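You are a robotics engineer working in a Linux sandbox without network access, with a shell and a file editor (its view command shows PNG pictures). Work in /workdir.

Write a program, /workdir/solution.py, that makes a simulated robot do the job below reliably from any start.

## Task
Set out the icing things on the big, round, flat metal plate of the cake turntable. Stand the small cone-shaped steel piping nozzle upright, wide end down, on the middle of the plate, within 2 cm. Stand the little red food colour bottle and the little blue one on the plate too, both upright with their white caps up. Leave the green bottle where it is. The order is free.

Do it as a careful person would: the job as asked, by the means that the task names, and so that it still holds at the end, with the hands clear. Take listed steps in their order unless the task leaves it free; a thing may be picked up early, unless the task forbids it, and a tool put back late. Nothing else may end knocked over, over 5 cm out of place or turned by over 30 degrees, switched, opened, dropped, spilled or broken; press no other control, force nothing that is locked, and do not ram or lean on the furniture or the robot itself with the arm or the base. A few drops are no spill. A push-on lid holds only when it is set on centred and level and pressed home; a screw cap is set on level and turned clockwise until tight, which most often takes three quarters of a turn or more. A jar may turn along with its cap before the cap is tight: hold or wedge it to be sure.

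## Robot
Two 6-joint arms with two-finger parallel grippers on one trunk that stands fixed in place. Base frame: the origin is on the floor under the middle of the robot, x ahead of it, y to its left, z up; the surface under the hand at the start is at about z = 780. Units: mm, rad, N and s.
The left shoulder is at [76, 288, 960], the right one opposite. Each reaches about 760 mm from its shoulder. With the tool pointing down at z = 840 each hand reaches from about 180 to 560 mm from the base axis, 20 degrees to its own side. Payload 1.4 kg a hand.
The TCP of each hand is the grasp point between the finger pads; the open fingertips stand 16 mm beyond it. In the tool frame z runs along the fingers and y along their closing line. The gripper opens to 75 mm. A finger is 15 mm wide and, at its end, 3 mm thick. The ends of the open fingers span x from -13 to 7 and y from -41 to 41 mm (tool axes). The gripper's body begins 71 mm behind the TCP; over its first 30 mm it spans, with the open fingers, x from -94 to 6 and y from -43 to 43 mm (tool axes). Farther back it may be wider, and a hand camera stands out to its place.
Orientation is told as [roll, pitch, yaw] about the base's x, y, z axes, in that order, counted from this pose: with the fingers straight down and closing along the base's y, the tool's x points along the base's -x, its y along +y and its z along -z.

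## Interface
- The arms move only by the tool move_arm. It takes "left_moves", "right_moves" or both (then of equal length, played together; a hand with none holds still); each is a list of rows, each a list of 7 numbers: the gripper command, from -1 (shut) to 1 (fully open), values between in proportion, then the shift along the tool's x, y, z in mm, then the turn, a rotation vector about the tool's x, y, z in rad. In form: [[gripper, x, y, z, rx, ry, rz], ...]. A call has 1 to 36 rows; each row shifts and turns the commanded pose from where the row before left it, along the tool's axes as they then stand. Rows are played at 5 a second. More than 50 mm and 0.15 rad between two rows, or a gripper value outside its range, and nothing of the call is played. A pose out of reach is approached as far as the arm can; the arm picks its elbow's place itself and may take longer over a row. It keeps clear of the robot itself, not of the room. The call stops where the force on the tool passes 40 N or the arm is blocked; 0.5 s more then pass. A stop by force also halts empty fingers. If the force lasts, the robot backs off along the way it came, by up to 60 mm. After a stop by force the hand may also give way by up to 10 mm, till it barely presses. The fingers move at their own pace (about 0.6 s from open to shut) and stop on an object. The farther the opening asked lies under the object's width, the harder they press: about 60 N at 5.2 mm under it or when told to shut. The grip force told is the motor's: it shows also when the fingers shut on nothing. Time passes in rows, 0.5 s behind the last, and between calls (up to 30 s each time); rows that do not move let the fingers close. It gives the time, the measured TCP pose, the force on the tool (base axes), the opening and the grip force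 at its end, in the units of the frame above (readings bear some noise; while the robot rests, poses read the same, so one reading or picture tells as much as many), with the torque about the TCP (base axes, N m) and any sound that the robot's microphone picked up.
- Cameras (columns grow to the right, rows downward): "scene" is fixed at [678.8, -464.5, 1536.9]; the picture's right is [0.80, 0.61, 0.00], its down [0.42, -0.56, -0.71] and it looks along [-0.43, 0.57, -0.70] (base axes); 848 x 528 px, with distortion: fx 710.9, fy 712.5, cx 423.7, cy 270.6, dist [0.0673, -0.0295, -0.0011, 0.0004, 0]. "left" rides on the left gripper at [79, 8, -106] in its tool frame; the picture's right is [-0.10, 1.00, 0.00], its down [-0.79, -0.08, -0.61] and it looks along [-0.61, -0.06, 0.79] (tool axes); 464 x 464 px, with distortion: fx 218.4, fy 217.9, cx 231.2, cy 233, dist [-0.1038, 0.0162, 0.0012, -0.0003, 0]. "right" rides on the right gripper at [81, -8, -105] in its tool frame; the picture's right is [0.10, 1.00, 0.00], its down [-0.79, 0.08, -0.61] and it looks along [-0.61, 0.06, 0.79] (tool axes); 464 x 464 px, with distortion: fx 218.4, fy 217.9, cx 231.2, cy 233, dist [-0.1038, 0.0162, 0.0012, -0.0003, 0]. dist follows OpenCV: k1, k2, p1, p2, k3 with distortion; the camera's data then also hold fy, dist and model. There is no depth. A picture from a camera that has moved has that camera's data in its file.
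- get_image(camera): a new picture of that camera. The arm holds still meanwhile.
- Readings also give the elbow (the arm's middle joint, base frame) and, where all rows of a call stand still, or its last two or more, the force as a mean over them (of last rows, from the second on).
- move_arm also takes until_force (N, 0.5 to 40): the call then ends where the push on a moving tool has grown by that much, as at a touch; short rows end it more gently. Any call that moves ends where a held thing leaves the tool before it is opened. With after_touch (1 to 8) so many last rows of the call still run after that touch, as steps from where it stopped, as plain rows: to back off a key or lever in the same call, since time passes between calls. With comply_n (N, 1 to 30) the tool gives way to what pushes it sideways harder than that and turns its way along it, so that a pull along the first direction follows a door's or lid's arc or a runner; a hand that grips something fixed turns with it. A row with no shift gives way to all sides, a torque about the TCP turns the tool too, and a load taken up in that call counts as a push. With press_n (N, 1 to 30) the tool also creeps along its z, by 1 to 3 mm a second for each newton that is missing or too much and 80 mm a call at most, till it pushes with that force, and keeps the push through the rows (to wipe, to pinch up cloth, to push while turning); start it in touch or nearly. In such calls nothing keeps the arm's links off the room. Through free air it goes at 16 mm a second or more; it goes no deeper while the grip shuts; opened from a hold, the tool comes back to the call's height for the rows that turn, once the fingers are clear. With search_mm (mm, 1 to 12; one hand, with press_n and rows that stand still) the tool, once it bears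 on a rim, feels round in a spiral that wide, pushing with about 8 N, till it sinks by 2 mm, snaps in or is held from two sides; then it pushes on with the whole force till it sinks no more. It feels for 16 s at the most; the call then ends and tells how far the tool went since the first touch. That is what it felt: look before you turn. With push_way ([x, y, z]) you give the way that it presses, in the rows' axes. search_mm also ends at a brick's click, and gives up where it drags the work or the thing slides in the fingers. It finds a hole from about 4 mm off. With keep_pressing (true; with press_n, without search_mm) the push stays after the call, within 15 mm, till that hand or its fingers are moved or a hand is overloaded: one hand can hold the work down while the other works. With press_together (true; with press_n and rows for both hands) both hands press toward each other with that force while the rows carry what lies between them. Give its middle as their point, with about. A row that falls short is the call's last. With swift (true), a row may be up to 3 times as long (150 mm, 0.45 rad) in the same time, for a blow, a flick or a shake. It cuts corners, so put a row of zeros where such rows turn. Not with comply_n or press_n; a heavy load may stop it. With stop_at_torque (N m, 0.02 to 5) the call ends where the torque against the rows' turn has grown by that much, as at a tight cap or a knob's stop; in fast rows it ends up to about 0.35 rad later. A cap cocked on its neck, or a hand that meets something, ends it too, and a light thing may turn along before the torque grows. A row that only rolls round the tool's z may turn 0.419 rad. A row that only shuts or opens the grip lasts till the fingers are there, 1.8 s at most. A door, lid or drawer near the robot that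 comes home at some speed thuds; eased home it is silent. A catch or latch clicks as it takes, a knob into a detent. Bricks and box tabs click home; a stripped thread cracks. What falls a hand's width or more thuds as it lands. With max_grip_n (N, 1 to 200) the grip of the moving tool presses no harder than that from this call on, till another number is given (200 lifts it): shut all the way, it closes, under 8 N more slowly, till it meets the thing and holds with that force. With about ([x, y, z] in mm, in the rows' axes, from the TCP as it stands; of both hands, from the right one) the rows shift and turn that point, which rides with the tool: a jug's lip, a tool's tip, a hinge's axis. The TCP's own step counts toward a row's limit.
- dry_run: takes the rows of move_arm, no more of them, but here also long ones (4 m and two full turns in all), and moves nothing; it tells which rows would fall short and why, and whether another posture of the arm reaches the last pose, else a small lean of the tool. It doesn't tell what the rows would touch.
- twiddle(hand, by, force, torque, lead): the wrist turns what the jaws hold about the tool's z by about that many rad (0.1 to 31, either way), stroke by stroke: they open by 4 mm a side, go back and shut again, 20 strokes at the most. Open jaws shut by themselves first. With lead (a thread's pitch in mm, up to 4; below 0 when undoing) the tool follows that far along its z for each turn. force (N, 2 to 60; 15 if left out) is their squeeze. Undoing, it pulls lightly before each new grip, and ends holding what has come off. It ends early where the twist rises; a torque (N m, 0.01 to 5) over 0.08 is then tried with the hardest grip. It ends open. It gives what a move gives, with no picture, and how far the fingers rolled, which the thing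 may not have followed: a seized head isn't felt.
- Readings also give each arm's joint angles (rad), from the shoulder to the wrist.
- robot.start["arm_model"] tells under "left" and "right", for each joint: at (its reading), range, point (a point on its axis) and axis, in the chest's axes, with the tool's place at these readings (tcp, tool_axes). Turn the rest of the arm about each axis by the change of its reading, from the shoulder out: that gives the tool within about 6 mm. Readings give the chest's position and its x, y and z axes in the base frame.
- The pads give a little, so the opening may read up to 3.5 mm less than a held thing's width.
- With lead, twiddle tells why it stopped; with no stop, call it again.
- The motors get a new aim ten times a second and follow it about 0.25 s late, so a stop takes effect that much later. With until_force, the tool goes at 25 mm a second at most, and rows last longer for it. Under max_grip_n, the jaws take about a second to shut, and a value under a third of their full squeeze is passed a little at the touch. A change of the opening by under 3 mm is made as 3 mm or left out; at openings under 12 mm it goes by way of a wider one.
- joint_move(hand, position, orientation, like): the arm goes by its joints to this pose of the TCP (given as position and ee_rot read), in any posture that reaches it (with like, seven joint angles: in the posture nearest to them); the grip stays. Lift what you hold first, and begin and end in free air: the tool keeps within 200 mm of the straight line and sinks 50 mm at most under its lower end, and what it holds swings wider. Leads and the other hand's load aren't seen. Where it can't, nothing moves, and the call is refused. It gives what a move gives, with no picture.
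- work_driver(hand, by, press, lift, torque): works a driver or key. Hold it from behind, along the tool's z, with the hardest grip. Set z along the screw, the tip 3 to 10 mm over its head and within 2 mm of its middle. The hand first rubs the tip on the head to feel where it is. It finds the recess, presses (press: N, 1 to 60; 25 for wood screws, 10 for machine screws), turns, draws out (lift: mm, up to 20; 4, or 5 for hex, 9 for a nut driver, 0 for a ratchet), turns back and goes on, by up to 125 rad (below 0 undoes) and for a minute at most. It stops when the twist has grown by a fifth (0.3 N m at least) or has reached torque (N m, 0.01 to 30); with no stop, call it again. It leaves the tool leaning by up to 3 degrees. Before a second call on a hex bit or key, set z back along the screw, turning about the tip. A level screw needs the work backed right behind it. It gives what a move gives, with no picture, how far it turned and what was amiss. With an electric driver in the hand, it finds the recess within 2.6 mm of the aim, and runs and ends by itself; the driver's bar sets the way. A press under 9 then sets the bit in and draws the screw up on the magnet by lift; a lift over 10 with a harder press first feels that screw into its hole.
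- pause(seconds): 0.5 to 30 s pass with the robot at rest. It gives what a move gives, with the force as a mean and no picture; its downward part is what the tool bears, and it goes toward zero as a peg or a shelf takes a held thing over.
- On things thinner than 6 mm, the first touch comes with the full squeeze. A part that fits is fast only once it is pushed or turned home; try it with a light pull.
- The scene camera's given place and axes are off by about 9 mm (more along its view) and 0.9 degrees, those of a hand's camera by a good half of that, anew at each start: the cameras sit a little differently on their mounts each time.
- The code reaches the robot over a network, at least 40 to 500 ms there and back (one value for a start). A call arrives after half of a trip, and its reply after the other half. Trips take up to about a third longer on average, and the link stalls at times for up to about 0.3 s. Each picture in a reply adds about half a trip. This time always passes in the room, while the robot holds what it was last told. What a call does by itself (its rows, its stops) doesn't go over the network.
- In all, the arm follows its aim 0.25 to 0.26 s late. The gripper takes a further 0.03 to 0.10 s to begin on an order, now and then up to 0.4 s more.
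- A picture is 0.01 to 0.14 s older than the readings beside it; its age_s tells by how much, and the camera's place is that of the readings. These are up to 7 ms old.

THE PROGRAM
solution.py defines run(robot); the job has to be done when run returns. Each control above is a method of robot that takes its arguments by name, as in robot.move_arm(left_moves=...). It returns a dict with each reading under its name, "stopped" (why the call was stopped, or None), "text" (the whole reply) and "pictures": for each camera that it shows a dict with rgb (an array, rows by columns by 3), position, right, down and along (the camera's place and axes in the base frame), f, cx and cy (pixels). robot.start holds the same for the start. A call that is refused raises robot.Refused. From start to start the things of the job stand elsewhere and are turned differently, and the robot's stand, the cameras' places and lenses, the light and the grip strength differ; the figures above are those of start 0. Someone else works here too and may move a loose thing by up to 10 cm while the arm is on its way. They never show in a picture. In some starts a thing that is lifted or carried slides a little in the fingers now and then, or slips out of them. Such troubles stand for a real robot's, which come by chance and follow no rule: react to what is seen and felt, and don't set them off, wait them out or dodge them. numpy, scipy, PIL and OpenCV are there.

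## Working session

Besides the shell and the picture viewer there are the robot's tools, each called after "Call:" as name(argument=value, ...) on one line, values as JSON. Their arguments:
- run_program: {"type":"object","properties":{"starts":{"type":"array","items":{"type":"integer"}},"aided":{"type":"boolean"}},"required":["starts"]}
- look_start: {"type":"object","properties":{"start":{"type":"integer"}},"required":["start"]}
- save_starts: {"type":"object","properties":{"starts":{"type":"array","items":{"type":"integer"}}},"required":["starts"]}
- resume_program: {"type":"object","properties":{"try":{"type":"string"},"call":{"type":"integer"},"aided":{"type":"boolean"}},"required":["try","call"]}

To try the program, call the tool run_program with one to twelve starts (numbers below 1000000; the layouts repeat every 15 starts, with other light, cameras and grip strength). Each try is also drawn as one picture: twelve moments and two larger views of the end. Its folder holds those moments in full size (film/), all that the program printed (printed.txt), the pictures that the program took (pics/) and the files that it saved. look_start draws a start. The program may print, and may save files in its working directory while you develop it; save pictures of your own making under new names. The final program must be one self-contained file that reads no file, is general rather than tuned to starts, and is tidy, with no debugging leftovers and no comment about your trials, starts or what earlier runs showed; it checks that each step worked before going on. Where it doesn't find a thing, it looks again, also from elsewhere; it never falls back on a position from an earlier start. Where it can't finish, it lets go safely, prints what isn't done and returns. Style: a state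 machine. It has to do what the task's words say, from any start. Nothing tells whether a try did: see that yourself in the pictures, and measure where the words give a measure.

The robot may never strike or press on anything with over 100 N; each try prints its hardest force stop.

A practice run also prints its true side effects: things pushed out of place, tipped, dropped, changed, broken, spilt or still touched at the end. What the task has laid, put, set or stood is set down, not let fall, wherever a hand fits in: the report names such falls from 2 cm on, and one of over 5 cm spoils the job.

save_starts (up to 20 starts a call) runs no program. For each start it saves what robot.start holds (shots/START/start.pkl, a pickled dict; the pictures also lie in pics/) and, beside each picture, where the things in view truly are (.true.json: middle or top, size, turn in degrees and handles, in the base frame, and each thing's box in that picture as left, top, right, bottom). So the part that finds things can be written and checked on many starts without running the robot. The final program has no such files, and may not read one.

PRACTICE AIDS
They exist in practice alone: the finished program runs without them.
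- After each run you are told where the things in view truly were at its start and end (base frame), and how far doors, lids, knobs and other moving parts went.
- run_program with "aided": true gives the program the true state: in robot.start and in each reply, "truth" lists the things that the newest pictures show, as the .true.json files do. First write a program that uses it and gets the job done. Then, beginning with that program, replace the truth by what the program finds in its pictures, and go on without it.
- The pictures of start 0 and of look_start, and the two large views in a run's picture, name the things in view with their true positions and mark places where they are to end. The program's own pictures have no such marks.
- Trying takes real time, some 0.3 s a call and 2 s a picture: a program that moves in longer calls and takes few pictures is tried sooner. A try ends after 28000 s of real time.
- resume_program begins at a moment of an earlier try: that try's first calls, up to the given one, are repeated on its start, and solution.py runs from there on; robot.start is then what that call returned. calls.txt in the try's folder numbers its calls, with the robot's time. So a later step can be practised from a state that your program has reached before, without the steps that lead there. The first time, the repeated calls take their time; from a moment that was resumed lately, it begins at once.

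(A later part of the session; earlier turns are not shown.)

```bash
cd /workdir; cat src/p2.py
```

```text
# ---------------------------------------------------------------- pictures

def camera_pose(picture):
    axes = np.stack([picture["right"], picture["down"], picture["along"]], axis=1)
    return Pose(picture["position"], Rotation.from_matrix(axes).as_matrix())


def colour_distance(a, b):
    """Between logarithms of colours. Brightness counts little, since shadows change it."""
    brightness = np.mean(a - b, axis=-1, keepdims=True)
    return length(a - b - 0.7 * brightness)


class View:
    """A picture with its lens, its edge directions and its colours."""

    def __init__(self, name, picture, reading):
        self.name, self.read_camera = name, camera_pose(picture)
        self.hand, self.reading = name if name in SIDES else None, reading
        if self.hand:
            self.q, self.gap = read_joints(reading, name), reading[name + "_finger_gap"]
            self.from_read_tool = tool_pose(name, self.q).inverse() @ self.read_camera
        self.focal = np.array([picture["f"], picture.get("fy", picture["f"])])
        self.centre = np.array([picture["cx"], picture["cy"]])
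        self.dist = np.array(picture.get("dist", np.zeros(5)), float)

        self.rgb = cv2.GaussianBlur(np.asarray(picture["rgb"], np.float32), (0, 0), 0.7)
        self.size = np.array(self.rgb.shape[1::-1])
        self.free = np.ones(self.rgb.shape[:2], np.uint8)   # 0 where the hand hides the view
        self.light = np.log(self.rgb.mean(axis=2) + 10)

        self.log = log = np.log(self.rgb + 20)
        du, dv = cv2.Sobel(log, cv2.CV_32F, 1, 0) / 8, cv2.Sobel(log, cv2.CV_32F, 0, 1) / 8
        uu, vv, uv = (cv2.GaussianBlur(dot(a, b), (0, 0), 0.7)
                      for a, b in ((du, du), (dv, dv), (du, dv)))
        energy = uu + vv + 0.025 ** 2
        self.edge_cos, self.edge_sin = (uu - vv) / energy, 2 * uv / energy

        red, green, blue = np.moveaxis(np.log(self.rgb + 8), 2, 0)
        warm, cool = red - green, blue - green
        self.colours = {"red": (warm > 0.75) & (red > 3.9),
                        "blue": (warm < -0.02) & (warm + cool > -0.45),
                        "green": (warm < -0.02) & (cool < -0.4)}
        self.vivid = self.colours["red"] | (warm < -0.08)   # neither white nor steel

    def project(self, points):
        """Pixels of points that are given in the camera's axes."""
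        flat = np.clip(points[..., :2] / np.maximum(points[..., 2:], 1e-3), -2, 2)
        x, y = flat[..., 0], flat[..., 1]
        k1, k2, p1, p2, k3 = self.dist
        r2 = x * x + y * y
        scale = 1 + r2 * (k1 + r2 * (k2 + r2 * k3))
        bent = np.stack([x * scale + 2 * p1 * x * y + p2 * (r2 + 2 * x * x),
                         y * scale + 2 * p2 * x * y + p1 * (r2 + 2 * y * y)], axis=-1)
        return bent * self.focal + self.centre

    def rays(self, pixels):
        """Directions of pixels in the camera's axes."""
        flat = ((np.asarray(pixels, float) - self.centre) / self.focal).reshape(-1, 1, 2)
        flat = cv2.undistortPoints(flat, np.eye(3), self.dist).reshape(-1, 2)
        return np.c_[flat, np.ones(len(flat))]

    def sample(self, image, pixels):
        index = np.clip(np.rint(pixels), 0, self.size - 1).astype(int)
        return image[index[..., 1], index[..., 0]]

    def shows(self, pixels):
        inside = np.all((pixels > 2) & (pixels < self.size - 3), axis=-1)
        return inside & (self.sample(self.free, pixels) > 0)

    def mask_balls(self, camera, centres, radii, margin):
        centres = camera.inverse()(centres)
        for centre, pixel, radius in zip(centres, self.project(centres), radii):
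            if centre[2] > 0.4 * length(centre):
                size = (radius + margin) * self.focal[0] / centre[2]
                cv2.circle(self.free, (int(pixel[0]), int(pixel[1])), int(size), 0, -1)

    def agreement(self, pixels, normals):
        """From 1 where the picture has an edge with this normal to -1 where one crosses it."""
        nu, nv = normals[..., 0], normals[..., 1]
        return (self.sample(self.edge_cos, pixels) * (nu * nu - nv * nv)
                + self.sample(self.edge_sin, pixels) * 2 * nu * nv)

    def contrast(self, outline):
        """From 0 to 1, how clearly what lies in an outline stands out from a plain ground."""
        if len(outline.pixels) < 8:
            return 0
        middle = outline.pixels.mean(axis=0)
        spokes = outline.pixels - middle
        outward = outline.normals * np.sign(dot(spokes, outline.normals))[:, None]
        around = outline.pixels + outward * (2.5 + 0.15 * length(spokes).mean())
        around = self.sample(self.log, around[self.shows(around)])
        within = self.sample(self.log, middle + np.r_[0.4 * spokes, 0.75 * spokes])
        if len(around) < 8:
            return 0
        ground = np.median(around, axis=0)
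        within, around = (np.minimum(colour_distance(colours, ground) / 0.2, 1).mean()
                          for colours in (within, around))
        return within - around

    def nearest_edges(self, pixels, normals, reach):
        """The best edge along each normal, and how far to trust it."""
        steps = np.arange(-reach - 1, reach + 1.1, 0.5)
        line = (pixels[:, None] + steps[:, None] * normals[:, None]).astype(np.float32)
        shades = cv2.remap(self.rgb, line[..., 0], line[..., 1], cv2.INTER_LINEAR,
                           borderMode=cv2.BORDER_REPLICATE)
        slope = length(shades[:, 2:] - shades[:, :-2])
        before, at, after, steps = slope[:, :-2], slope[:, 1:-1], slope[:, 2:], steps[2:-2]
        merit = (((at >= before) & (at >= after)) * np.sqrt(np.minimum(at, 30))
                 * np.exp(-0.5 * (steps / reach) ** 2))
        best = merit.argmax(axis=1)
        before, at, after, merit = (a[np.arange(len(best)), best]
                                    for a in (before, at, after, merit))
        offset = steps[best] + 0.25 * np.clip(
            (before - after) / (before - 2 * at + after - 1e-6), -1, 1)
        return pixels + offset[:, None] * normals, np.minimum(at / 8, 1) * (merit > 0)


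def silhouette(profile, eye, count):
    """Points and tangents round a convex round part, as seen from the eye, in its own axes."""
    points = np.concatenate([radius * ring(48) + height * UP for radius, height in profile])
    along = points.mean(axis=0) - eye
    across = np.linalg.svd(along[None])[2][1:]
    depths = np.maximum((points - eye) @ along / length(along), 1)
    flat = (points - eye) @ across.T / depths[:, None]
    hull = cv2.convexHull(np.float32(1000 * flat), returnPoints=False)[:, 0]
    hull = np.append(hull, hull[0])
    way = np.r_[0, np.cumsum(length(np.diff(flat[hull], axis=0)))]

    def at(shares):
        return np.stack([np.interp(shares % 1 * way[-1], way, axis) for axis in points[hull].T], 1)

    shares = np.arange(count) / count
    return at(shares), at(shares + 0.005) - at(shares - 0.005)


def nozzle_outline(eye):
    """The more it is seen from above, the more its wall mirrors the floor and its hole counts."""
    tip = NOZZLE.height * UP
    slant = math.acos((eye - tip)[2] / length(eye - tip))
    out = ring(max(0, round(60 * (1 - slant / 0.7))))
    points, tangents = silhouette(NOZZLE.profiles[0], eye, 36)
    return np.r_[points, tip + NOZZLE_HOLE * out], np.r_[tangents, np.cross(UP, out)]


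def bottle_outline(eye):
    body, cap = BOTTLE.profiles
    (low, low_way), (high, high_way) = silhouette(body, eye, 34), silhouette(cap, eye, 16)
    neck = cap[0][1]
    keep = np.r_[low[:, 2] < neck - 2, high[:, 2] > neck + 2]
    return np.r_[low, high][keep], np.r_[low_way, high_way][keep]


def turntable_outline(eye):
    """The plate's two rims and the near side of the foot, from the axis at z = 0."""
    out = ring(72)
    tangents = np.cross(UP, out)
    near = out @ eye > PLATE_RADIUS + 20
    circles = [(PLATE_RADIUS, PLATE_Z, near | (eye[2] > PLATE_Z + 15)),
               (PLATE_RADIUS, PLATE_UNDERSIDE_Z, near & (np.arange(72) % 2 == 0)),
               (FOOT_RADIUS, TABLE_Z, near & (np.arange(72) % 2 == 0))]
    return (np.concatenate([radius * out[keep] + z * UP for radius, z, keep in circles]),
            np.concatenate([tangents[keep] for _, _, keep in circles]))


def fingers_outline(gap):
    points, tangents = [], []
    for side in (1, -1):
        corners = on_finger(FINGER_OUTLINE, side, gap)
        for start, end in zip(corners, corners[1:]):
            count = math.ceil(length(end - start) / 6)
            points += [start + (k + 0.5) / count * (end - start) for k in range(count)]
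            tangents += [end - start] * count
    return np.array(points), np.array(tangents)


def hand_parts(gap):
    """Corners of convex parts that cover the hand, in tool axes."""
    sections = [grid((edge, 6), (0, thickness), (z,)) for z, edge, thickness in FINGER_SECTIONS]
    return ([on_finger(np.r_[lower, upper], side, gap)
             for lower, upper in zip(sections, sections[1:]) for side in (1, -1)]
            + [grid((-94, 7), (-46, 46), (-101, -57)), grid((-74, -14), (-30, 30), (-150, -100))])


# ---------------------------------------------------------------- what is where

TURNTABLE, FINGERS = "turntable", "fingers"
JOINT_SLOTS = {"left": slice(0, 6), "right": slice(6, 12)}
CAMERA_SLOTS = {"left": slice(12, 18), "right": slice(18, 24), "scene": slice(24, 30)}
PLATE_SLOT = slice(30, 32)
JOINT_ERRORS = (0.012, 0.018, 0.016, 0.035, 0.025, 0.045)
JOINT_DRIFT = (0.004, 0.004, 0.004, 0.006, 0.006, 0.006)
HAND_CAMERA_ERRORS = (3, 3, 7, 0.006, 0.006, 0.006)
SCENE_CAMERA_ERRORS = (6, 6, 13, 0.011, 0.011, 0.011)
TRACK_SCORE, FIND_SCORE = 0.4, 0.45
FARTHEST_MOVE = 130
SEEING_RANGE = 450      # of a hand's camera, for the nozzle
WORK_AREA = (np.array([200.0, -520.0]), np.array([900.0, 520.0]))
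SEARCH_HEIGHT = 12
SEARCH_OFFSETS = grid(np.arange(-330, 331, 30), np.arange(-420, 421, 30),
                      np.array([TABLE_Z - PLATE_Z, 0]) + SEARCH_HEIGHT)


@dataclass
class Fit:
    """An outline laid on a picture, and the filter's state if it is accepted."""
    score: float
    x: np.ndarray
    P: np.ndarray


@dataclass
class Outline:
    """The points of an item's outline that a view shows, in the item's own axes."""
    points: np.ndarray
    pixels: np.ndarray
    normals: np.ndarray
    share: float        # of the whole outline


class World:
    """Keeps track of the things, and of the errors of the joints and the cameras."""

    def __init__(self, start):
        self.nozzle = Thing("piping nozzle", NOZZLE, None, slice(32, 35))
        self.red = Thing("red bottle", BOTTLE, "red", slice(35, 38))
        self.blue = Thing("blue bottle", BOTTLE, "blue", slice(38, 41))
        self.green = Thing("green bottle", BOTTLE, "green", slice(41, 44))
        self.things = [self.red, self.blue, self.green, self.nozzle]
        self.plate_known = False
        self.x = np.zeros(44)
        self.P = np.diag(np.square(np.r_[JOINT_ERRORS * 2, HAND_CAMERA_ERRORS * 2,
                                         SCENE_CAMERA_ERRORS, np.ones(14)]))
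        self.mounts = {hand: read_pose(start, hand).inverse() @ camera_pose(start["pictures"][hand])
                       for hand in SIDES}
        self.last_q = {hand: read_joints(start, hand) for hand in SIDES}
        self.finger_fits = dict.fromkeys(SIDES, 0)
        self.unseen = np.ones(len(SEARCH_OFFSETS))  # how far each spot has escaped the cameras
        self.shunned = []                           # tool poses at which something went wrong
        self.phantoms = []                          # spots of finds that a second look disproved

    # ---- poses

    @property
    def plate(self):
        """The middle of the plate's top."""
        return np.r_[self.x[PLATE_SLOT], PLATE_Z]

    def joint_errors(self, hand):
        return self.x[JOINT_SLOTS[hand]]

    def joints(self, hand, reading):
        """The true joint angles at a reading."""
        return read_joints(reading, hand) + self.joint_errors(hand)

    def pose_of(self, thing, x=None):
        """The pose of a thing's base; in tool axes while it is held."""
        a, b, angle = (self.x if x is None else x)[thing.slot]
        if thing.posture == "held":
            return Pose((a, 0, b), rot_y(angle))
        if thing.posture == "lying":
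            return thing.shape.lying_pose(np.array([a, b, thing.floor]), angle)
        return Pose((a, b, thing.floor))

    def middle_of(self, thing):
        return self.pose_of(thing)(thing.shape.height / 2 * UP)

    def balls_of(self, thing):
        return thing.shape.balls_at(self.pose_of(thing))

    def resting(self):
        return [thing for thing in self.things if thing.posture in ("standing", "lying")]

    def camera(self, view, x):
        """Where the camera of a view truly was, and its tool, if it rides on one."""
        error = x[CAMERA_SLOTS[view.name]]
        error = Pose(error[:3], rot_x(error[3]) @ rot_y(error[4]) @ rot_z(error[5]))
        if not view.hand:
            return view.read_camera @ error, None
        seat = tool_pose(view.hand, view.q + x[JOINT_SLOTS[view.hand]]) @ view.from_read_tool
        return seat @ error, seat @ self.mounts[view.hand].inverse()

    def _frames(self, view, item, x):
        """The poses of an item and of the camera that sees it."""
        camera, tool = self.camera(view, x)
        if item is FINGERS:
            return tool, camera
        if item is TURNTABLE:
            return Pose(np.r_[x[PLATE_SLOT], 0]), camera
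        pose = self.pose_of(item, x)
        return (tool @ pose if item.posture == "held" else pose), camera

    def _pixels(self, view, item, points, x):
        pose, camera = self._frames(view, item, x)
        return view.project((camera.inverse() @ pose)(points))

    # ---- the filter

    def _with(self, slot, values, spread):
        """The filter's state with the numbers of one slot set afresh."""
        x, P = self.x.copy(), self.P.copy()
        x[slot], P[slot, :], P[:, slot] = values, 0, 0
        P[slot, slot] = np.diag(np.square(spread))
        return x, P

    def put(self, thing, pose, floor):
        """Note that a thing was stood down at this pose."""
        thing.posture, thing.floor, thing.hand = "standing", floor, None
        thing.sightings, thing.last_place, thing.dropped = 1, pose.p, False
        self.x, self.P = self._with(thing.slot, (pose.p[0], pose.p[1], 0), (4, 4, 1))

    def hold(self, thing, hand, tool):
        """Note that the hand has shut on a thing, with its tool at this pose."""
        held = tool.inverse() @ self.pose_of(thing)
        thing.posture, thing.hand = "held", hand
        angle = math.atan2(held.R[0, 2], held.R[2, 2])
        self.x, self.P = self._with(thing.slot, (held.p[0], held.p[2], angle), (1, 1, 0.02))

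    def feel(self, thing, gap):
        """The fingers have closed further: a held thing has slid to where it is this wide."""
        slide = thing.shape.height_at(gap) - self._gripped_at(thing)
        self.P = self._loosened(thing)
< truncated lines 323-441 >
...p.diag(1 / (weights + 1e-6)))
            x = prior + gain @ (misses + H @ (x - prior))
        after = P - gain @ H @ P
        return Fit(self._score(view, item, x), x, (after + after.T) / 2)

    def _score(self, view, item, x):
        """How well the picture bears out that the item is where the state has it, up to 1."""
        outline = self._outline(view, item, x)
        if len(outline.points) < 10:
            return 0
        score = view.agreement(outline.pixels, outline.normals).mean()
        if item is FINGERS or item is TURNTABLE:
            return score
        return score * self._likeness(view, item, x)

    def _likeness(self, view, thing, x):
        """Whether a bottle has its colour, though not on its cap, and the nozzle has none."""
        pose, camera = self._frames(view, thing, x)
        facing = heading(azimuth(pose.inverse()(camera.p)))

        def share(mask, heights, radius):
            points = np.array(heights)[:, None] * UP + radius * facing
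            pixels = self._pixels(view, thing, points, x)
            shown = view.shows(pixels) | (thing.posture == "held")
            pixels = pixels[shown & ~self.hidden(thing, pose(points), camera.p)]
            return view.sample(mask, pixels).mean() if len(pixels) else 0

        if thing.colour:
            return (min(1, 1.6 * share(view.colours[thing.colour], (4, 8, 33, 36, 39, 42), 10))
                    * (1 - share(view.vivid, (60, 64, 68), 0)))
        return 1 - share(view.vivid, (6, 12, 18, 24), 0)

    def _distinctness(self, view, thing, x):
        """The nozzle has no colour to tell it by: standing, its open tip must be dark,
        and lying, it must stand out from the ground."""
        if thing.colour:
            return 1
        if thing.posture == "lying":
            return np.clip(0.3 + 1.4 * view.contrast(self._outline(view, thing, x)), 0, 1)
        tip = 0.9 * ring(8) + (NOZZLE.height - 0.5) * UP
        wall = 5.5 * ring(8) + 24 * UP
        tip, wall = (view.sample(view.light, self._pixels(view, thing, points, x))
                     for points in (tip, wall))
        return min(1, 0.4 + np.median(wall) - tip.min())

    # ---- taking in a picture

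    def update(self, view):
        """Take in a picture, and tell which things it showed."""
        if view.hand:
            self._update_hand(view)
        self._mask_arms(view)
        seen = set()
        for thing in self.things:
            if thing.posture == "held":
                if thing.hand == view.hand and self._track_held(view, thing):
                    seen.add(thing)
                self._mask_held(view, thing)
        self._update_plate(view)
        if not self.plate_known:
            return seen
        seen |= {thing for thing in self.resting() if self._track(view, thing)}
        for thing in self.things:
            if thing not in seen and thing.posture != "held":
                missed = self._should_show(view, thing)
                if self._find(view, thing, anywhere=missed or not thing.sightings):
                    seen.add(thing)
                elif missed:
                    self.doubt(thing)
        for thing in seen:
            thing.sightings += 1
            if thing.sightings > 1 and thing.posture != "held":
                thing.last_place = self.pose_of(thing).p
        self._update_unseen(view)
        return seen

    def _update_unseen(self, view):
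        camera, spots = self.camera(view, self.x)[0], self.plate + SEARCH_OFFSETS
        ahead = camera.inverse()(spots)
        self.unseen[(ahead[:, 2] > 0.7 * length(ahead)) & (length(ahead) < SEEING_RANGE - 50)
                    & view.shows(view.project(ahead)) & ~self.hidden(None, spots, camera.p)] *= 0.15

    def _update_hand(self, view):
        """The joints' errors change with the posture; the fingers tell how the camera sits."""
        hand, slot = view.hand, JOINT_SLOTS[view.hand]
        travel = min(length(view.q - self.last_q[hand]), 1.5)
        self.P[slot, slot] += np.diag(np.square(JOINT_DRIFT)) * (0.1 + travel)
        self.last_q[hand] = view.q
        if self.finger_fits[hand] < 3 and view.gap > 70:
            self.finger_fits[hand] += self._take(self._fit(view, FINGERS, self.x, self.P), 0.5)

    def _mask_arms(self, view):
        camera, _ = self.camera(view, self.x)
        for hand in SIDES:
            gap = view.reading[hand + "_finger_gap"]
            if hand == view.hand:
                for part in hand_parts(gap):
                    corners = np.int32(np.rint(self._pixels(view, FINGERS, part, self.x)))
                    cv2.fillConvexPoly(view.free, cv2.convexHull(corners), 0)
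            else:
                balls = arm_balls(hand, self.joints(hand, view.reading), gap)
                view.mask_balls(camera, *balls, margin=8)
        view.free = cv2.erode(view.free, np.ones((5, 5), np.uint8))

    def _mask_held(self, view, thing):
        tool = tool_pose(thing.hand, self.joints(thing.hand, view.reading))
        balls = thing.shape.balls_at(tool @ self.pose_of(thing))
        view.mask_balls(self.camera(view, self.x)[0], *balls, margin=4)

    def _update_plate(self, view):
        if self.plate_known:
            self._take(self._fit(view, TURNTABLE, self.x, self.P), 0.5)
        else:
            self.plate_known = self._take(self._find_plate(view), 0.5)

    def _take(self, fit, least):
        """Accept a fit if it scores more than this, and tell whether it did."""
        if fit.score > least:
            self._accept(fit)
        return bool(fit.score > least)

    def _track(self, view, thing):
        """Look for a thing where it is thought to be."""
        if self._outline(view, thing, self.x).share < 0.4:
            return False
        fit = self._fit(view, thing, self.x, self.P)
        if thing.posture == "lying" and thing.sightings < 2:
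            fit.score *= self._distinctness(view, thing, fit.x)
        return self._take(fit, TRACK_SCORE)

    def _track_held(self, view, thing):
        """Look for a held thing where it sat, and then ever further from there."""
        best = self._fit(view, thing, self.x, self.P)
        for looseness in (1, 2.5):
            if looseness == 1 or best.score < 0.5:
                slid = self._fit(view, thing, self.x, self._loosened(thing, looseness))
                if slid.score > best.score + 0.12 and self._fills_gap(thing, slid.x, view.gap):
                    best = slid
        return self._take(best, TRACK_SCORE)

    def _gripped_at(self, thing, x=None):
        """How high the fingertips are on a held thing."""
        return self.pose_of(thing, x).inverse()(TIP_CORNERS)[:, 2].min()

    def _fills_gap(self, thing, x, gap):
        """Whether a held thing is as wide at the fingertips as they are apart."""
        height, width_at = self._gripped_at(thing, x), thing.shape.width_at
        return height > -10 and width_at(height + 4) - 2.5 < gap < width_at(height - 4) + 2.5

    def _loosened(self, thing, looseness=1):
        """The filter's spread if a held thing has slid, or has swung round the pads."""
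        pose = self.pose_of(thing)
        along, arm = pose.R[:, 2], pose.p - PAD
        ways = np.array([(6 * along[0], 6 * along[2], 0), (1.5 * along[2], -1.5 * along[0], 0),
                         (0.15 * arm[2], -0.15 * arm[0], 0.15)])
        P = self.P.copy()
        P[thing.slot, thing.slot] += looseness ** 2 * ways.T @ ways
        return P

    def _should_show(self, view, thing):
        """Whether a picture must have shown a thing, if it is where it is thought to be."""
        if thing.posture is None or not view.hand:
            return False
        pose, camera = self._frames(view, thing, self.x)
        return length(pose.p - camera.p) < 380 and self._outline(view, thing, self.x).share > 0.75

    def _find(self, view, thing, anywhere):
        """Look for a thing all over a picture, or as far as someone may have moved it."""
        before, place = (thing.posture, thing.floor), self.x[thing.slot][:2]
        postures = ("standing", "lying") if thing.may_lie and anywhere else ("standing",)
        best, least = None, FIND_SCORE if anywhere else FIND_SCORE + 0.15
        for thing.posture, thing.floor in itertools.product(postures, (TABLE_Z, PLATE_Z)):
            finder = self._find_lying if thing.posture == "lying" else self._find_standing
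            for fit in finder(view, thing):
                moved = length(fit.x[thing.slot][:2] - place)
                score = (fit.score * self._distinctness(view, thing, fit.x)
                         - self._surprise(thing, fit.x))
                if (score > least and (anywhere or 15 < moved < FARTHEST_MOVE)
                        and self._is_credible(view, thing, fit.x)):
                    best, least = (thing.posture, thing.floor, fit), score
        thing.posture, thing.floor = best[:2] if best else before
        if best:
            thing.sightings = 0
            self._accept(best[2])
        return bool(best)

    def _surprise(self, thing, x):
        """What is taken off the score of a find for being in an unlikely place."""
        middle = self.pose_of(thing, x)(thing.shape.height / 2 * UP)
        way = 0 if thing.colour else length((middle - self.expected_place(thing))[:2])
        return (max(0, way - 150) / 1200
                + 0.12 * sum(length(middle - phantom) < 25 for phantom in self.phantoms))

    def _is_credible(self, view, thing, x):
        """Whether enough of a thing shows, and it doesn't lie within something else."""
        centres, radii = thing.shape.balls_at(self.pose_of(thing, x))
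        for other in self.resting():
            if other is not thing and other.sightings > 1:
                if np.min(cdist(self.balls_of(other)[0], centres) - radii) < 5:
                    return False
        least = 0.88 if thing.posture == "lying" and not thing.colour else 0.5
        return (self.may_rest_at(centres.mean(axis=0), thing.floor)
                and self._outline(view, thing, x).share > least)

    def _find_plate(self, view):
        camera, _ = self.camera(view, self.x)
        xs, ys = (np.arange(low + 100, high - 100, 4) for low, high in zip(*WORK_AREA))
        spots = grid(xs, ys, (PLATE_Z,))
        rim = spots[:, None] + PLATE_RADIUS * ring(40)
        pixels = view.project(camera.inverse()(rim))
        way = np.roll(pixels, 1, axis=1) - np.roll(pixels, -1, axis=1)
        normals = way[..., ::-1] * (1, -1) / (length(way)[..., None] + 1e-9)
        scores = (view.agreement(pixels, normals) * view.shows(pixels)).mean(axis=1)
        fits = []
        for _ in range(3):
            spot = spots[scores.argmax()]
            scores[length(spots - spot) < 40] = -1
            fit = self._fit(view, TURNTABLE, *self._with(PLATE_SLOT, spot[:2], (20, 20)))
            if self._outline(view, TURNTABLE, fit.x).share > 0.4:
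                fits.append(fit)
        return max(fits, key=lambda fit: fit.score, default=Fit(0, self.x, self.P))

    def _blobs(self, view, thing):
        """Pixels that may show a thing, the likeliest first: a bottle's colour,
        the dark hole of the standing nozzle, the steel of the lying one."""
        if thing.colour:
            mask = cv2.morphologyEx(np.uint8(view.colours[thing.colour]) * view.free,
                                    cv2.MORPH_CLOSE, np.ones((3, 3), np.uint8))
            _, _, stats, middles = cv2.connectedComponentsWithStats(mask)
            areas = stats[1:, cv2.CC_STAT_AREA]
            return middles[1:][np.argsort(-areas)][:np.sum(areas > 15)]
        if thing.posture == "standing":
            kernel = cv2.getStructuringElement(cv2.MORPH_ELLIPSE, (11, 11))
            odd, blur = cv2.morphologyEx(view.light, cv2.MORPH_BLACKHAT, kernel), 1
        else:
            ground = np.log(cv2.medianBlur(np.uint8(view.rgb), 45) + np.float32(20))
            odd, blur = np.minimum(colour_distance(view.log, ground), 0.5), 3
        odd = cv2.GaussianBlur(odd, (0, 0), blur) * view.free
        peaks = (odd == cv2.dilate(odd, np.ones((4 * blur + 3,) * 2))) & (odd > 0.15)
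        rows, columns = np.nonzero(peaks)
        return np.c_[columns, rows][np.argsort(-odd[rows, columns])]

    def may_rest_at(self, spot, floor):
        radius = length(spot[:2] - self.x[PLATE_SLOT])
        if floor == PLATE_Z:
            return radius < PLATE_RADIUS
        return (FOOT_RADIUS < radius < 480 and np.all(spot[:2] > WORK_AREA[0])
                and np.all(spot[:2] < WORK_AREA[1]))

    def _spots(self, view, thing, height):
        """Where the blobs lie if they are this high over the floor, and how far off that is."""
        camera, blobs = self.camera(view, self.x)[0], self._blobs(view, thing)
        if not len(blobs) or camera.p[2] < thing.floor + height:
            return []
        rays = view.rays(blobs) @ camera.R.T
        rays = rays[rays[:, 2] < -0.05]
        spots = camera.p + rays * (thing.floor + height - camera.p[2]) / rays[:, 2:]
        return [(spot[:2], length(spot - camera.p))
                for spot in spots if self.may_rest_at(spot, thing.floor)]

    def _find_standing(self, view, thing):
        """A bottle's blob is all of its body, or only what is above the label."""
        heights, spread = ((28, 36, 43), 10) if thing.colour else ((thing.shape.height,), 3)
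        for height in heights:
            for spot, distance in self._spots(view, thing, height)[:25 // len(heights)]:
                spreads = np.array([spread, spread, 1]) * max(1, distance / 900)
                yield self._fit(view, thing, *self._with(thing.slot, (*spot, 0), spreads))

    def _find_lying(self, view, thing):
        """Try all azimuths on a grid round each blob, and fit the best of these."""
        farthest, most = (1500, 3) if thing.colour else (SEEING_RANGE, 30)
        spots = [spot for spot, distance in self._spots(view, thing, 12) if distance < farthest]
        shifts = grid(*[np.arange(-21, 22, 2.5)] * 2)
        guesses, x = [], self.x.copy()
        for spot, angle in itertools.product(spots[:most], np.arange(24) * np.pi / 12):
            x[thing.slot] = (*(spot - 20 * heading(angle)[:2]), angle)
            outline = self._outline(view, thing, x)
            if outline.share > (0.4 if thing.colour else 0.7):
                slopes = self._slopes(view, thing, outline.points, x, [thing.slot])
                pixels = outline.pixels + np.einsum(
                    "nci,si->snc", slopes[..., thing.slot][..., :2], shifts)
                scores = (view.agreement(pixels, outline.normals) * view.shows(pixels)).mean(axis=1)
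                x[thing.slot][:2] += shifts[scores.argmax()]
                looks = self._likeness(view, thing, x) * self._distinctness(view, thing, x)
                guesses.append((scores.max() * looks, *x[thing.slot]))
        for _, *guess in sorted(guesses, reverse=True)[:6]:
            yield self._fit(view, thing, *self._with(thing.slot, guess, (3, 3, 0.12)))
```

```bash
cd /workdir; sed -n 318,445p src/p2.py
```

```text
    def feel(self, thing, gap):
        """The fingers have closed further: a held thing has slid to where it is this wide."""
        slide = thing.shape.height_at(gap) - self._gripped_at(thing)
        self.P = self._loosened(thing)
        self.x[thing.slot][:2] = self.pose_of(thing).backed_off(max(slide, 0)).p[::2]

    def lose(self, thing, last_place):
        """Note that it isn't known where a thing is."""
        thing.posture, thing.hand, thing.sightings, thing.last_place = None, None, 0, last_place
        self.unseen[:] = 1

    def doubt(self, thing):
        """A picture has failed to show a thing; the second time, it counts as lost."""
        if thing.sightings:
            thing.sightings = 0
        elif thing.posture and length(self.pose_of(thing).p - self.expected_place(thing)) < 20:
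            self.lose(thing, thing.last_place)
        elif thing.posture:
            self.phantoms.append(self.middle_of(thing))
            thing.posture = None

    def expected_place(self, thing):
        """Where a thing was last known to be, or else on the robot's side of the turntable."""
        return self.plate - (60, 0, 0) if thing.last_place is None else thing.last_place

    def likeliest_spot(self, thing):
        """Where a lost thing is best looked for next. Each call tells of another spot."""
        spots, near = self.plate + SEARCH_OFFSETS, self.expected_place(thing)
        chances = (self.unseen * np.exp(-length((spots - near)[:, :2]) / 100)
                   * [self.may_rest_at(spot, spot[2] - SEARCH_HEIGHT) for spot in spots])
        best = np.argmax(chances * (np.exp(-cdist(spots, spots) / 50) @ chances))
        self.unseen[length(spots - spots[best]) < 50] *= 0.3
        return spots[best]

    def _accept(self, fit):
        self.x, self.P = fit.x, fit.P

    def hidden(self, item, points, eye):
        """Which points the turntable or another thing hides from the eye."""
        sight = eye - points
        hidden = np.zeros(len(points), bool)
        if self.plate_known:
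            for radius, low, high in TURNTABLE_DISCS[:1 if item is TURNTABLE else None]:
                shares = (np.linspace(low, high, 5)[:, None] - points[:, 2]) / (sight[:, 2] + 1e-9)
                over = length((points + shares[..., None] * sight)[..., :2] - self.x[PLATE_SLOT])
                hidden |= np.any((shares > 0.02) & (shares < 1) & (over < radius + 2), axis=0)
        for other in self.resting():
            if other is not item:
                centres, radii = self.balls_of(other)
                offsets = centres[:, None] - points
                share = dot(offsets, sight) / dot(sight, sight)
                missed = length(offsets - share[..., None] * sight)
                hidden |= np.any((share > 0) & (share < 1) & (missed < radii[:, None]), axis=0)
        return hidden

    def _outline(self, view, item, x):
        pose, camera = self._frames(view, item, x)
        eye = pose.inverse()(camera.p)
        if item is FINGERS:
            points, tangents = fingers_outline(view.gap)
        elif item is TURNTABLE:
            points, tangents = turntable_outline(eye)
        else:
            points, tangents = bottle_outline(eye) if item.colour else nozzle_outline(eye)
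        into_camera = camera.inverse() @ pose
        pixels = view.project(into_camera(points))
        way = view.project(into_camera(points + 0.01 * tangents)) - pixels
        normals = way[:, ::-1] * (1, -1) / (length(way)[:, None] + 1e-12)
        keep = np.ones(len(points), bool)
        if item is not FINGERS:
            keep = view.shows(pixels) & (into_camera(points)[:, 2] > 40)
            if item is not TURNTABLE and item.posture == "held":
                ahead, aside, _ = self.pose_of(item, x)(points).T
                keep |= (ahead > 4) | (np.abs(aside) < view.gap / 2 - 1)
            keep &= ~self.hidden(item, pose(points), camera.p)
        return Outline(points[keep], pixels[keep], normals[keep], keep.mean() if len(keep) else 0)

    def _slopes(self, view, item, points, x, slots=None):
        """How the pixels of the points move with each number of the filter."""
        if not slots:
            slots = [CAMERA_SLOTS[view.name]] + ([JOINT_SLOTS[view.hand]] if view.hand else [])
            if item is not FINGERS:
                slots.append(PLATE_SLOT if item is TURNTABLE else item.slot)
        pixels = self._pixels(view, item, points, x)
        slopes = np.zeros((len(points), 2, len(x)))
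        for index in np.r_[tuple(slots)]:
            nudged = x.copy()
            nudged[index] += 1e-4
            slopes[..., index] = (self._pixels(view, item, points, nudged) - pixels) / 1e-4
        return slopes

    def _search(self, view, item, x, P):
        """The state, among the likely ones, that lays the item's outline best on edges."""
        outline = self._outline(view, item, x)
        if len(outline.points) < 8:
            return x
        slopes = self._slopes(view, item, outline.points, x)
        root = np.linalg.cholesky(P + 1e-12 * np.eye(len(x)))
        across = np.einsum("nc,nci->ni", outline.normals, slopes) @ root
        _, sizes, modes = np.linalg.svd(across, full_matrices=False)
        sizes = sizes[:4] / math.sqrt(len(across))
        counts = np.minimum(np.round(3 * sizes / 0.9), (16, 16, 5, 2)).astype(int)
        sigmas = grid(*(np.linspace(-3, 3, 2 * n + 1) * (n > 0) for n in counts))
        sigmas = sigmas[length(sigmas) < 3.6]
        changes = sigmas @ (root @ modes[:4].T).T
        pixels = outline.pixels + np.tensordot(changes, slopes, axes=(1, 2))
        scores = (view.agreement(pixels, outline.normals)
                  * (item is FINGERS or view.shows(pixels))).mean(axis=1)
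        return x + changes[np.argmax(scores - 0.005 * dot(sigmas, sigmas))]

    def _fit(self, view, item, prior, P):
        """Lay the item's outline on the picture: an iterated update of the filter."""
        x = self._search(view, item, prior, P)
        for reach in (4, 3, 2, 2):
            outline = self._outline(view, item, x)
            if len(outline.points) < 10:
                return Fit(0, prior, P)
            edges, trust = view.nearest_edges(outline.pixels, outline.normals, reach)
            misses = dot(edges - outline.pixels, outline.normals)
            slopes = self._slopes(view, item, outline.points, x)
            H = np.einsum("nc,nci->ni", outline.normals, slopes)
            weights = trust / (1 + (2.5 * misses / reach) ** 2) / (0.5 ** 2 * max(1, len(H) / 20))
            gain = P @ H.T @ np.linalg.inv(H @ P @ H.T + np.diag(1 / (weights + 1e-6)))
            x = prior + gain @ (misses + H @ (x - prior))
        after = P - gain @ H @ P
        return Fit(self._score(view, item, x), x, (after + after.T) / 2)
```

```bash
cd /workdir; cat src/p3.py
```

```text
# ---------------------------------------------------------------- clearance

BEAM_LOW, BEAM_HIGH = np.array([-200.0, -430.0, 700.0]), np.array([170.0, 430.0, 862.0])
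WANTED_SLACK = np.array([0.1, 0.1, 0.25, 0.1, 0.1, 0.1])
OVER_THINGS_Z = TABLE_Z + BOTTLE.height
# The grips themselves keep the fingertips off the floor, so these count as standing higher.
TIP_ALLOWANCE = 12.0 * np.r_[np.zeros(9 + len(BODY_RADII)), np.tile(FINGER_SKIN[:, 2] > -10, 2)]


def parked(hand):
    """The joint angles at which an arm waits, out of the other's way and facing the work."""
    side = SIDES[hand]
    return joint_angles(hand, Pose((280, 400 * side, 1010), tool_axes(-0.6 * side, 0.35)))


def robot_balls(hand):
    """Groups of balls that cover this arm's own base, and the other arm as it is parked."""
    other = OTHER_HAND[hand]
    centres, radii = arm_balls(other, parked(other), FULL_GAP)
    bases = [arm_base(side) - depth * UP for side in SIDES for depth in (0, 30, 60, 90)]
    return [(bases, np.full(8, 66.0)),
            (np.r_[np.linspace(arm_base(other), centres[0], 5), centres[:9]], np.full(14, 52.0)),
            (tool_pose(other, parked(other))([(-20, 0, -70)]), [130.0])]


def box_distance(*beyond):
    """Signed distance to a box, from how far points lie beyond its faces along each axis."""
    beyond = np.stack(beyond, axis=-1)
    return length(np.maximum(beyond, 0)) + np.minimum(beyond.max(axis=-1), 0)


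def between(hand, a, b, shift, turn):
    """Joint angles on the straight way from a to b, with the tool's steps about this small."""
    poses = [tool_pose(hand, q) for q in np.linspace(a, b, 5)]
    count = 4 * max(max(length(p.p - n.p) / shift, length(p.turn_to(n)) / turn)
                    for p, n in zip(poses, poses[1:]))
    return list(np.linspace(a, b, max(1, math.ceil(count)) + 1)[1:])


class Room:
    """What an arm has to keep clear of: table, turntable, robot and resting things."""

    def __init__(self, world, hand, without=None, extra=()):
        self.hand, self.plate, self.errors = hand, world.plate, world.joint_errors(hand)
        self.shunned = world.shunned
        things = [world.balls_of(thing) for thing in world.resting() if thing is not without]
        balls = [*robot_balls(hand), *things, *extra]
        self.centres, self.radii = (np.concatenate(part) for part in zip(*balls))
        self.groups = np.cumsum([0] + [len(radii) for _, radii in balls[:-1]])

    def clearances(self, centres, radii, table=TABLE_Z, allowance=0):
        """How far these balls keep from the table, the plate, its foot, and each other obstacle."""
        out, z = length(centres[:, :2] - self.plate[:2]), centres[:, 2] + allowance
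        discs = [box_distance(out - radius, np.maximum(low - z, z - high))
                 for radius, low, high in TURNTABLE_DISCS]
        beam = box_distance(*np.maximum(BEAM_LOW - centres, centres - BEAM_HIGH).T)
        fixed = np.array([z - table, discs[0], np.min(discs[1:], axis=0), beam]) - radii
        apart = np.min(cdist(self.centres, centres) - radii, axis=1) - self.radii
        return np.r_[fixed.min(axis=1), np.minimum.reduceat(apart, self.groups)]

    def arm_clearances(self, q, gap, load=None, table=TABLE_Z):
        """The same for the arm, with a load of balls in tool axes."""
        centres, radii = arm_balls(self.hand, q, gap)
        if load:
            centres = np.r_[centres, tool_pose(self.hand, q)(load[0])]
            radii = np.r_[radii, load[1]]
        return self.clearances(centres, radii, table)

    def is_open(self, q, gap, load=None, margin=12):
        """Whether the arm is clear of all, and higher than anything that stands on the table."""
        return self.arm_clearances(q, gap, load, table=OVER_THINGS_Z).min() > margin

    def slack(self, q):
        """How far each joint is from the end of its range; the elbow's ends at full stretch."""
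        return np.minimum(q - self.errors - JOINT_LOW, JOINT_HIGH - q + self.errors)

    def reach(self, pose, slack):
        """The joint angles for a tool pose, or None where they would leave less slack."""
        q = joint_angles(self.hand, pose)
        return None if q is None or self.slack(q).min() < slack else q

    def cost(self, pose, gap, least=4):
        """How awkward and how tight it is to have the tool at this pose."""
        q = self.reach(pose, 0.05 if least else 0.01)
        if q is None:
            return math.inf
        clearances = self.clearances(*arm_balls(self.hand, q, gap), allowance=TIP_ALLOWANCE)
        if clearances.min() < least:
            return math.inf
        tightness = np.exp(-clearances / 7)
        return (3 * tightness[0] + 10 * tightness[1:].sum()
                + 3 * np.exp(-self.slack(q) / WANTED_SLACK).sum()
                + 0.15 * q[5] ** 2 + 0.5 * (q[4] - math.pi / 2) ** 2
                + 6 * sum(pose.distance(shunned) < 20 for shunned in self.shunned))

    def way_in_cost(self, pose, opening):
        """Of coming up to a pose with open fingers, or of leaving it."""
        worst = 0
        for way in (0, STAND_OFF / 2, STAND_OFF):
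            if worst < math.inf:
                worst = max(worst, self.cost(pose.backed_off(way), opening))
        return worst

    def moved(self, q, shift):
        """Joint angles with the tool shifted; it leans outward where the arm is at its end."""
        pose, swing = tool_pose(self.hand, q), rot_z(-SIDES[self.hand] * q[0])
        for lean in np.arange(0, 0.8, 0.04):
            moved = self.reach(Pose(pose.p + shift, swing @ rot_y(-lean) @ swing.T @ pose.R), 0.02)
            if moved is not None:
                return moved
        return None

    def ladder(self, q, gap, load):
        """Joint angles that lead up step by step, and round the plate's rim if it is in the way."""
        rungs, clearances = [q], self.arm_clearances(q, gap, load)
        while len(rungs) < 18:
            out = heading(azimuth(tool_pose(self.hand, rungs[-1]).p - self.plate))
            shifts = 15 * UP, 8 * UP + 10 * out, 10 * out
            for margin, shift in itertools.product((14, 9, 5), shifts):
                rung = self.moved(rungs[-1], shift)
                if rung is not None:
                    there = self.arm_clearances(rung, gap, load)
                    if np.all(there > np.minimum(margin, clearances - 0.5)):
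                        break
            else:
                break
            rungs.append(rung)
            clearances = there
        return rungs

    def levelled(self, way):
        """The same way with the tool turned so that its load doesn't swing over, or None."""
        poses, levelled = [tool_pose(self.hand, q) for q in way], way[:1]
        ups = np.linspace(UP @ poses[0].R, UP @ poses[-1].R, len(way))
        for pose, up in zip(poses[1:], ups[1:]):
            turn = Rotation.align_vectors([UP], [pose.R @ up])[0].as_matrix()
            q = self.reach(Pose(pose.p, turn @ pose.R), 0.01)
            if q is None or length(q - levelled[-1]) > 0.4:
                return None
            levelled.append(q)
        return levelled

    def route(self, start, goal, gap, load=None):
        """Two lists of joint angles to go through: up and across above all things, then down."""
        def is_clear(q):
            return self.is_open(q, gap, load, margin)

        up, down = self.ladder(start, gap, load), self.ladder(goal, gap, load)
        step = 18 if load else 26
        for margin, detour in itertools.product((24, 12), ([], [parked(self.hand)])):
            ends = [[k for k, q in enumerate(rungs) if is_clear(q)][::2] for rungs in (up, down)]
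            for i, j in sorted(itertools.product(*ends), key=sum):
                vias = [up[i], *detour, down[j]]
                plain = vias[:1] + [q for a, b in zip(vias, vias[1:])
                                    for q in between(self.hand, a, b, step, 0.09)]
                for across in (load and self.levelled(plain), plain):
                    if across and all(map(is_clear, across)):
                        return (up[:i] + across)[1:], down[:j][::-1]
        return None


# ---------------------------------------------------------------- planning

PITCHES = np.arange(-0.8, 1.21, 0.1)
LYING_PITCHES = (-0.6, -0.52, -0.44, -0.34, 0.55, 0.65, 0.73, 0.8)
YAWS = np.arange(60) * 2 * np.pi / 60
STAND_OFF = 45.0                        # from where the hand comes in along its fingers
OVER_PLACE = 20.0                       # from where a thing is lowered
OVER_FLOOR = 3.0                        # of the fingertips at a lying thing, before they touch down
BOTTLE_RING = 68.0                      # from the middle of the plate
PULL_SHIFTS = np.r_[[(0, 0, 0)], 45 * ring(8), 90 * ring(12), 140 * ring(16), 190 * ring(16)]
SIGHT = np.array([-0.42, 0.0, 0.91])    # past the fingers, from the camera, in tool axes


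@dataclass
class Grip:
    hand: str
    held: Pose          # of the thing's base, in tool axes
    width: float
    opening: float
    spin: float = 0.0   # of the hand round the thing's axis, when it takes it

    def tool_at(self, pose):
        """The tool's pose for taking a thing that has this pose."""
        return pose @ Pose((0, 0, 0), rot_z(self.spin)) @ self.held.inverse()


@dataclass
class Place:
    offset: np.ndarray  # from the middle of the plate's top
    yaw: float


@dataclass
class Pull:
    """Of a lying thing along its floor: first the shift, then the turn about its middle."""
    shift: np.ndarray
    turn: float

    def poses(self, start, middle):
        """The tool's poses on the way."""
        shifted = start.shifted(self.shift)
        pivot = Pose(middle + self.shift)
        turns = np.linspace(0, self.turn, 2 + int(abs(self.turn) / 0.15))[1:]
        return start.steps_to(shifted, 15, 1) + [
            pivot @ Pose((0, 0, 0), rot_z(turn)) @ pivot.inverse() @ shifted for turn in turns]


def lying_hold(shape, height, yaw, pitch):
    """A lying thing's pose in the axes of a tool that has come down on it at this height."""
    axes = tool_axes(yaw, pitch)
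    corners = TIP_CORNERS @ axes.T
    place = (height, 0, OVER_FLOOR) - np.r_[corners.mean(axis=0)[:2], corners[:, 2].min()]
    return Pose(place, axes).inverse() @ shape.lying_pose(np.zeros(3), 0)


class Planner:
    def __init__(self, world):
        self.world = world
        self.table_from = math.inf      # the least x at which the table is known to be

    def taking_pose(self, thing, grip):
        return grip.tool_at(self.world.pose_of(thing))

    def setting_pose(self, place, held):
        return Pose(self.world.plate + place.offset, rot_z(place.yaw)) @ held.inverse()

    def first_lift(self, thing):
        """How far a thing may be lifted straight up."""
        centres, radii = self.world.balls_of(thing)
        near_rim = length(centres[:, :2] - self.world.plate[:2]) < PLATE_RADIUS + radii + 6
        if thing.floor == PLATE_Z or not near_rim.any():
            return 14
        return min(14, (PLATE_UNDERSIDE_Z - np.max((centres[:, 2] + radii)[near_rim])) * 0.6)

    def note_table(self):
        """The table reaches past the plate's rim, and as near as any thing has stood on it."""
        standing = [self.world.pose_of(thing).p[0] for thing in self.world.resting()
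                    if thing.posture == "standing" and thing.sightings > 1]
        self.table_from = min(self.table_from, self.world.plate[0] - PLATE_RADIUS - 20, *standing)

    def best_move(self, thing):
        """The grip and the place with which a thing is best moved."""
        best = math.inf, None, None
        takings = [self._best_taking(thing, *hold) for hold in self._holds(thing)]
        for taking, grip in sorted(takings, key=lambda option: option[0]):
            if taking + 2 >= best[0]:
                break
            setting, place = self.best_place(thing, grip, best[0] - taking)
            if place and self._has_routes(thing, grip, place):
                best = taking + setting, grip, place
        return best[1:]

    def best_place(self, thing, grip, bound=math.inf):
        """The cost and the place where a thing in this grip is best stood down."""
        best, emptied = (bound, None), Room(self.world, grip.hand, without=thing)
        for dislike, offset in self._spots(thing):
            stood = thing.shape.balls_at(Pose(self.world.plate + offset))
            apart = emptied.clearances(*stood)[3:].min()
            if apart < 25 or dislike + 20 / apart >= best[0]:
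                continue
            dislike += 20 / apart
            room = Room(self.world, grip.hand, without=thing, extra=[stood])
            for yaw in YAWS[::2]:
                pose = self.setting_pose(Place(offset, yaw), grip.held)
                if dislike + room.cost(pose, grip.opening) < best[0]:
                    cost = dislike + max(room.way_in_cost(pose, grip.opening),
                                         emptied.cost(pose.shifted(OVER_PLACE * UP), grip.width))
                    if cost < best[0]:
                        best = cost, Place(offset, yaw)
        return best

    def _spots(self, thing):
        """Where a thing may be stood, from the middle of the plate's top, and how little each
        is liked: its goals, then stopovers on the plate or the table, to be taken anew."""
        world, origin = self.world, self.world.expected_place(thing)
        goals = [np.zeros(3)] if thing is world.nozzle else BOTTLE_RING * ring(12)
        on_table = [offset for offset in 210 * ring(12) + (TABLE_Z - PLATE_Z) * UP
                    if self.table_from - world.plate[0] < offset[0] < 50]
        waiting = [world.pose_of(other).p for other in world.resting()
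                   if other is not thing and other.floor == TABLE_Z]
        kinds = [(0, goals), (10, 96 * ring(12)), (13, on_table)]
        stopped_over = thing.posture == "standing" and thing.floor == PLATE_Z
        for dislike, offsets in kinds[:1] if stopped_over else kinds:
            for offset in offsets:
                spot = world.plate + offset
                in_the_way = sum(12 * math.exp(-length((spot - p)[:2]) / 45) for p in waiting)
                if not dislike or thing.posture != "standing" or length(spot - origin) > 40:
                    yield dislike + in_the_way + length(spot - origin) / 250, offset

    @staticmethod
    def _holds(thing):
        """The ways in which a thing may sit in a hand: how little each is liked, the grip,
        and the openings and spins that it may be taken with."""
        shape = thing.shape
        if thing.posture == "standing":
            for hand, (height, dislike, openings), pitch in itertools.product(
                    SIDES, shape.grips, PITCHES):
                axes = tool_axes(0, pitch)
                held = Pose(height * UP - axes @ PAD, axes).inverse()
                grip = Grip(hand, held, shape.width_at(height - PAD[2]), openings[0])
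                yield dislike + (pitch - 0.35) ** 2, grip, openings, YAWS
            return
        openings = shape.grips[0][2]
        for hand, height, pitch in itertools.product(SIDES, shape.lying_grips, LYING_PITCHES):
            spin = math.pi * (pitch > 0)    # so that the fingers point at the base
            held = lying_hold(shape, height, spin, pitch) @ Pose((0, 0, 0), rot_z(spin))
            grip = Grip(hand, held, shape.width_at(height - 5), openings[0], spin)
            yield 0, grip, openings, [spin]

    def _best_taking(self, thing, dislike, hold, openings, spins):
        """The cost and the grip with which a thing is best taken into this hold."""
        best, room = (math.inf, None), Room(self.world, hold.hand)
        emptied = Room(self.world, hold.hand, without=thing)
        for opening in openings:
            for spin in spins:
                grip = replace(hold, opening=opening, spin=spin)
                pose = self.taking_pose(thing, grip)
                if room.cost(pose, opening) < best[0]:
                    cost = (max(room.way_in_cost(pose, opening), emptied.cost(pose, grip.width))
                            + 4 * self._unseen(thing, pose))
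                    if cost < best[0]:
                        best = cost, grip
            if best[0] < 4:
                break
        return best[0] + dislike, best[1]

    def _unseen(self, thing, pose):
        """The share of a thing that is hidden from a hand that comes up to this pose."""
        camera = pose.backed_off(STAND_OFF / 2)(CAMERA_PLACE)
        return self.world.hidden(thing, self.world.balls_of(thing)[0], camera).mean()

    def _can_come_up(self, thing, grip):
        before = joint_angles(grip.hand, self.taking_pose(thing, grip).backed_off(STAND_OFF))
        return Room(self.world, grip.hand).route(parked(grip.hand), before, grip.opening)

    def _has_routes(self, thing, grip, place):
        lifted, over = (joint_angles(grip.hand, pose) for pose in (
            self.taking_pose(thing, grip).shifted(self.first_lift(thing) * UP),
            self.setting_pose(place, grip.held).shifted(OVER_PLACE * UP)))
        return (lifted is not None and self._can_come_up(thing, grip)
                and Room(self.world, grip.hand, without=thing).route(
                    lifted, over, grip.width, thing.shape.balls_at(grip.held)))

    def best_pull(self, thing):
        """The grip and the pull that bring a lying thing to where it can be stood up."""
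        middle, (centres, radii) = self.world.middle_of(thing), self.world.balls_of(thing)
        options = [(taking + pulling, grip, pull) for (taking, grip), (pulling, pull)
                   in itertools.product(self._straddles(thing)[:24], self._pulls(thing))]
        for _, grip, pull in sorted(options, key=lambda option: option[0]):
            room, start = Room(self.world, grip.hand, without=thing), self.taking_pose(thing, grip)
            load = start.inverse()(centres)
            least = np.minimum(room.clearances(centres, radii)[2:] - 1, 10)
            poses = pull.poses(start, middle)
            if (room.way_in_cost(poses[-1], grip.opening) < 20
                    and all(room.cost(pose, 30) < math.inf
                            and np.all(room.clearances(pose(load), radii)[2:] > least)
                            for pose in poses)
                    and self._can_come_up(thing, grip)):
                return grip, pull
        return None, None

    def _straddles(self, thing):
        """Grips that get a lying thing between the fingers, also askew, the best first."""
        options = []
        for hand in SIDES:
            room, emptied = Room(self.world, hand), Room(self.world, hand, without=thing)
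            for share, yaw, pitch, opening in grid((0.2, 0.35, 0.5, 0.65, 0.85), YAWS[::2],
                                                   (-0.6, -0.45, -0.2, 0.1, 0.4, 0.6, 0.8),
                                                   (40, 56, 75)):
                held = lying_hold(thing.shape, share * thing.shape.height, yaw, pitch)
                grip = Grip(hand, held, 0, opening)
                pose = self.taking_pose(thing, grip)
                cost = room.way_in_cost(pose, opening)
                if cost < math.inf and emptied.cost(pose, 15) < math.inf:
                    cost += 5 * abs(math.sin(yaw)) + 3 * abs(share - 0.4)
                    options.append((cost + 2 * self._unseen(thing, pose), grip))
        return sorted(options, key=lambda option: option[0])

    def _pulls(self, thing):
        """Pulls into the open, with the cost of standing the thing up after each, best first."""
        rooms = {hand: Room(self.world, hand, without=thing) for hand in SIDES}
        settings = [(self.best_place(thing, grip)[0], grip) for _, grip, _, _ in self._holds(thing)]
        middle, options = self.world.middle_of(thing), []
        for shift in PULL_SHIFTS:
            off_centre = length((middle + shift - self.world.plate)[:2])
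            if (off_centre > 70 if thing.floor == PLATE_Z else off_centre < 175
                    or middle[0] + shift[0] < min(middle[0], self.table_from)):
                continue
            for turn in np.arange(-6, 7) * np.pi / 6:
                pull = Pull(shift, turn)
                pose = pull.poses(self.world.pose_of(thing), middle)[-1]
                cost = min((setting + rooms[grip.hand].way_in_cost(grip.tool_at(pose), grip.opening)
                            for setting, grip in settings if setting < 30), default=math.inf)
                if length(shift) > 50 or cost < 30 and (turn or shift.any()):
                    options.append((min(cost, 30) + length(shift) / 60 + abs(turn), pull))
        return sorted(options, key=lambda option: option[0])

    def viewpoints(self, target, thing):
        """Hands and joint angles for a clear look at a thing at this point, the best first."""
        options = []
        for hand in SIDES:
            room = Room(self.world, hand)
            for yaw, pitch, distance in grid(YAWS[::4], (-0.2, 0.1, 0.4, 0.7), (230, 290, 370)):
                axes = tool_axes(yaw, pitch)
                pose = Pose(target - axes @ (CAMERA_PLACE + distance * SIGHT), axes)
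                cost, offset = room.cost(pose, FULL_GAP, least=30), pose.p - self.world.plate
                if cost == math.inf or length(offset[:2]) > (380 if offset[0] < 30 else 130):
                    continue    # what stands behind the turntable isn't known
                q, around = joint_angles(hand, pose), target + 15 * ring(6)
                if room.is_open(q, FULL_GAP, margin=30):
                    hidden = self.world.hidden(thing, around, pose(CAMERA_PLACE)).mean()
                    if hidden < 0.6:
                        cost += 10 * hidden + distance / 200 + (pitch - 0.3) ** 2
                        options.append((cost, hand, q))
        return sorted(options, key=lambda option: option[0])
```

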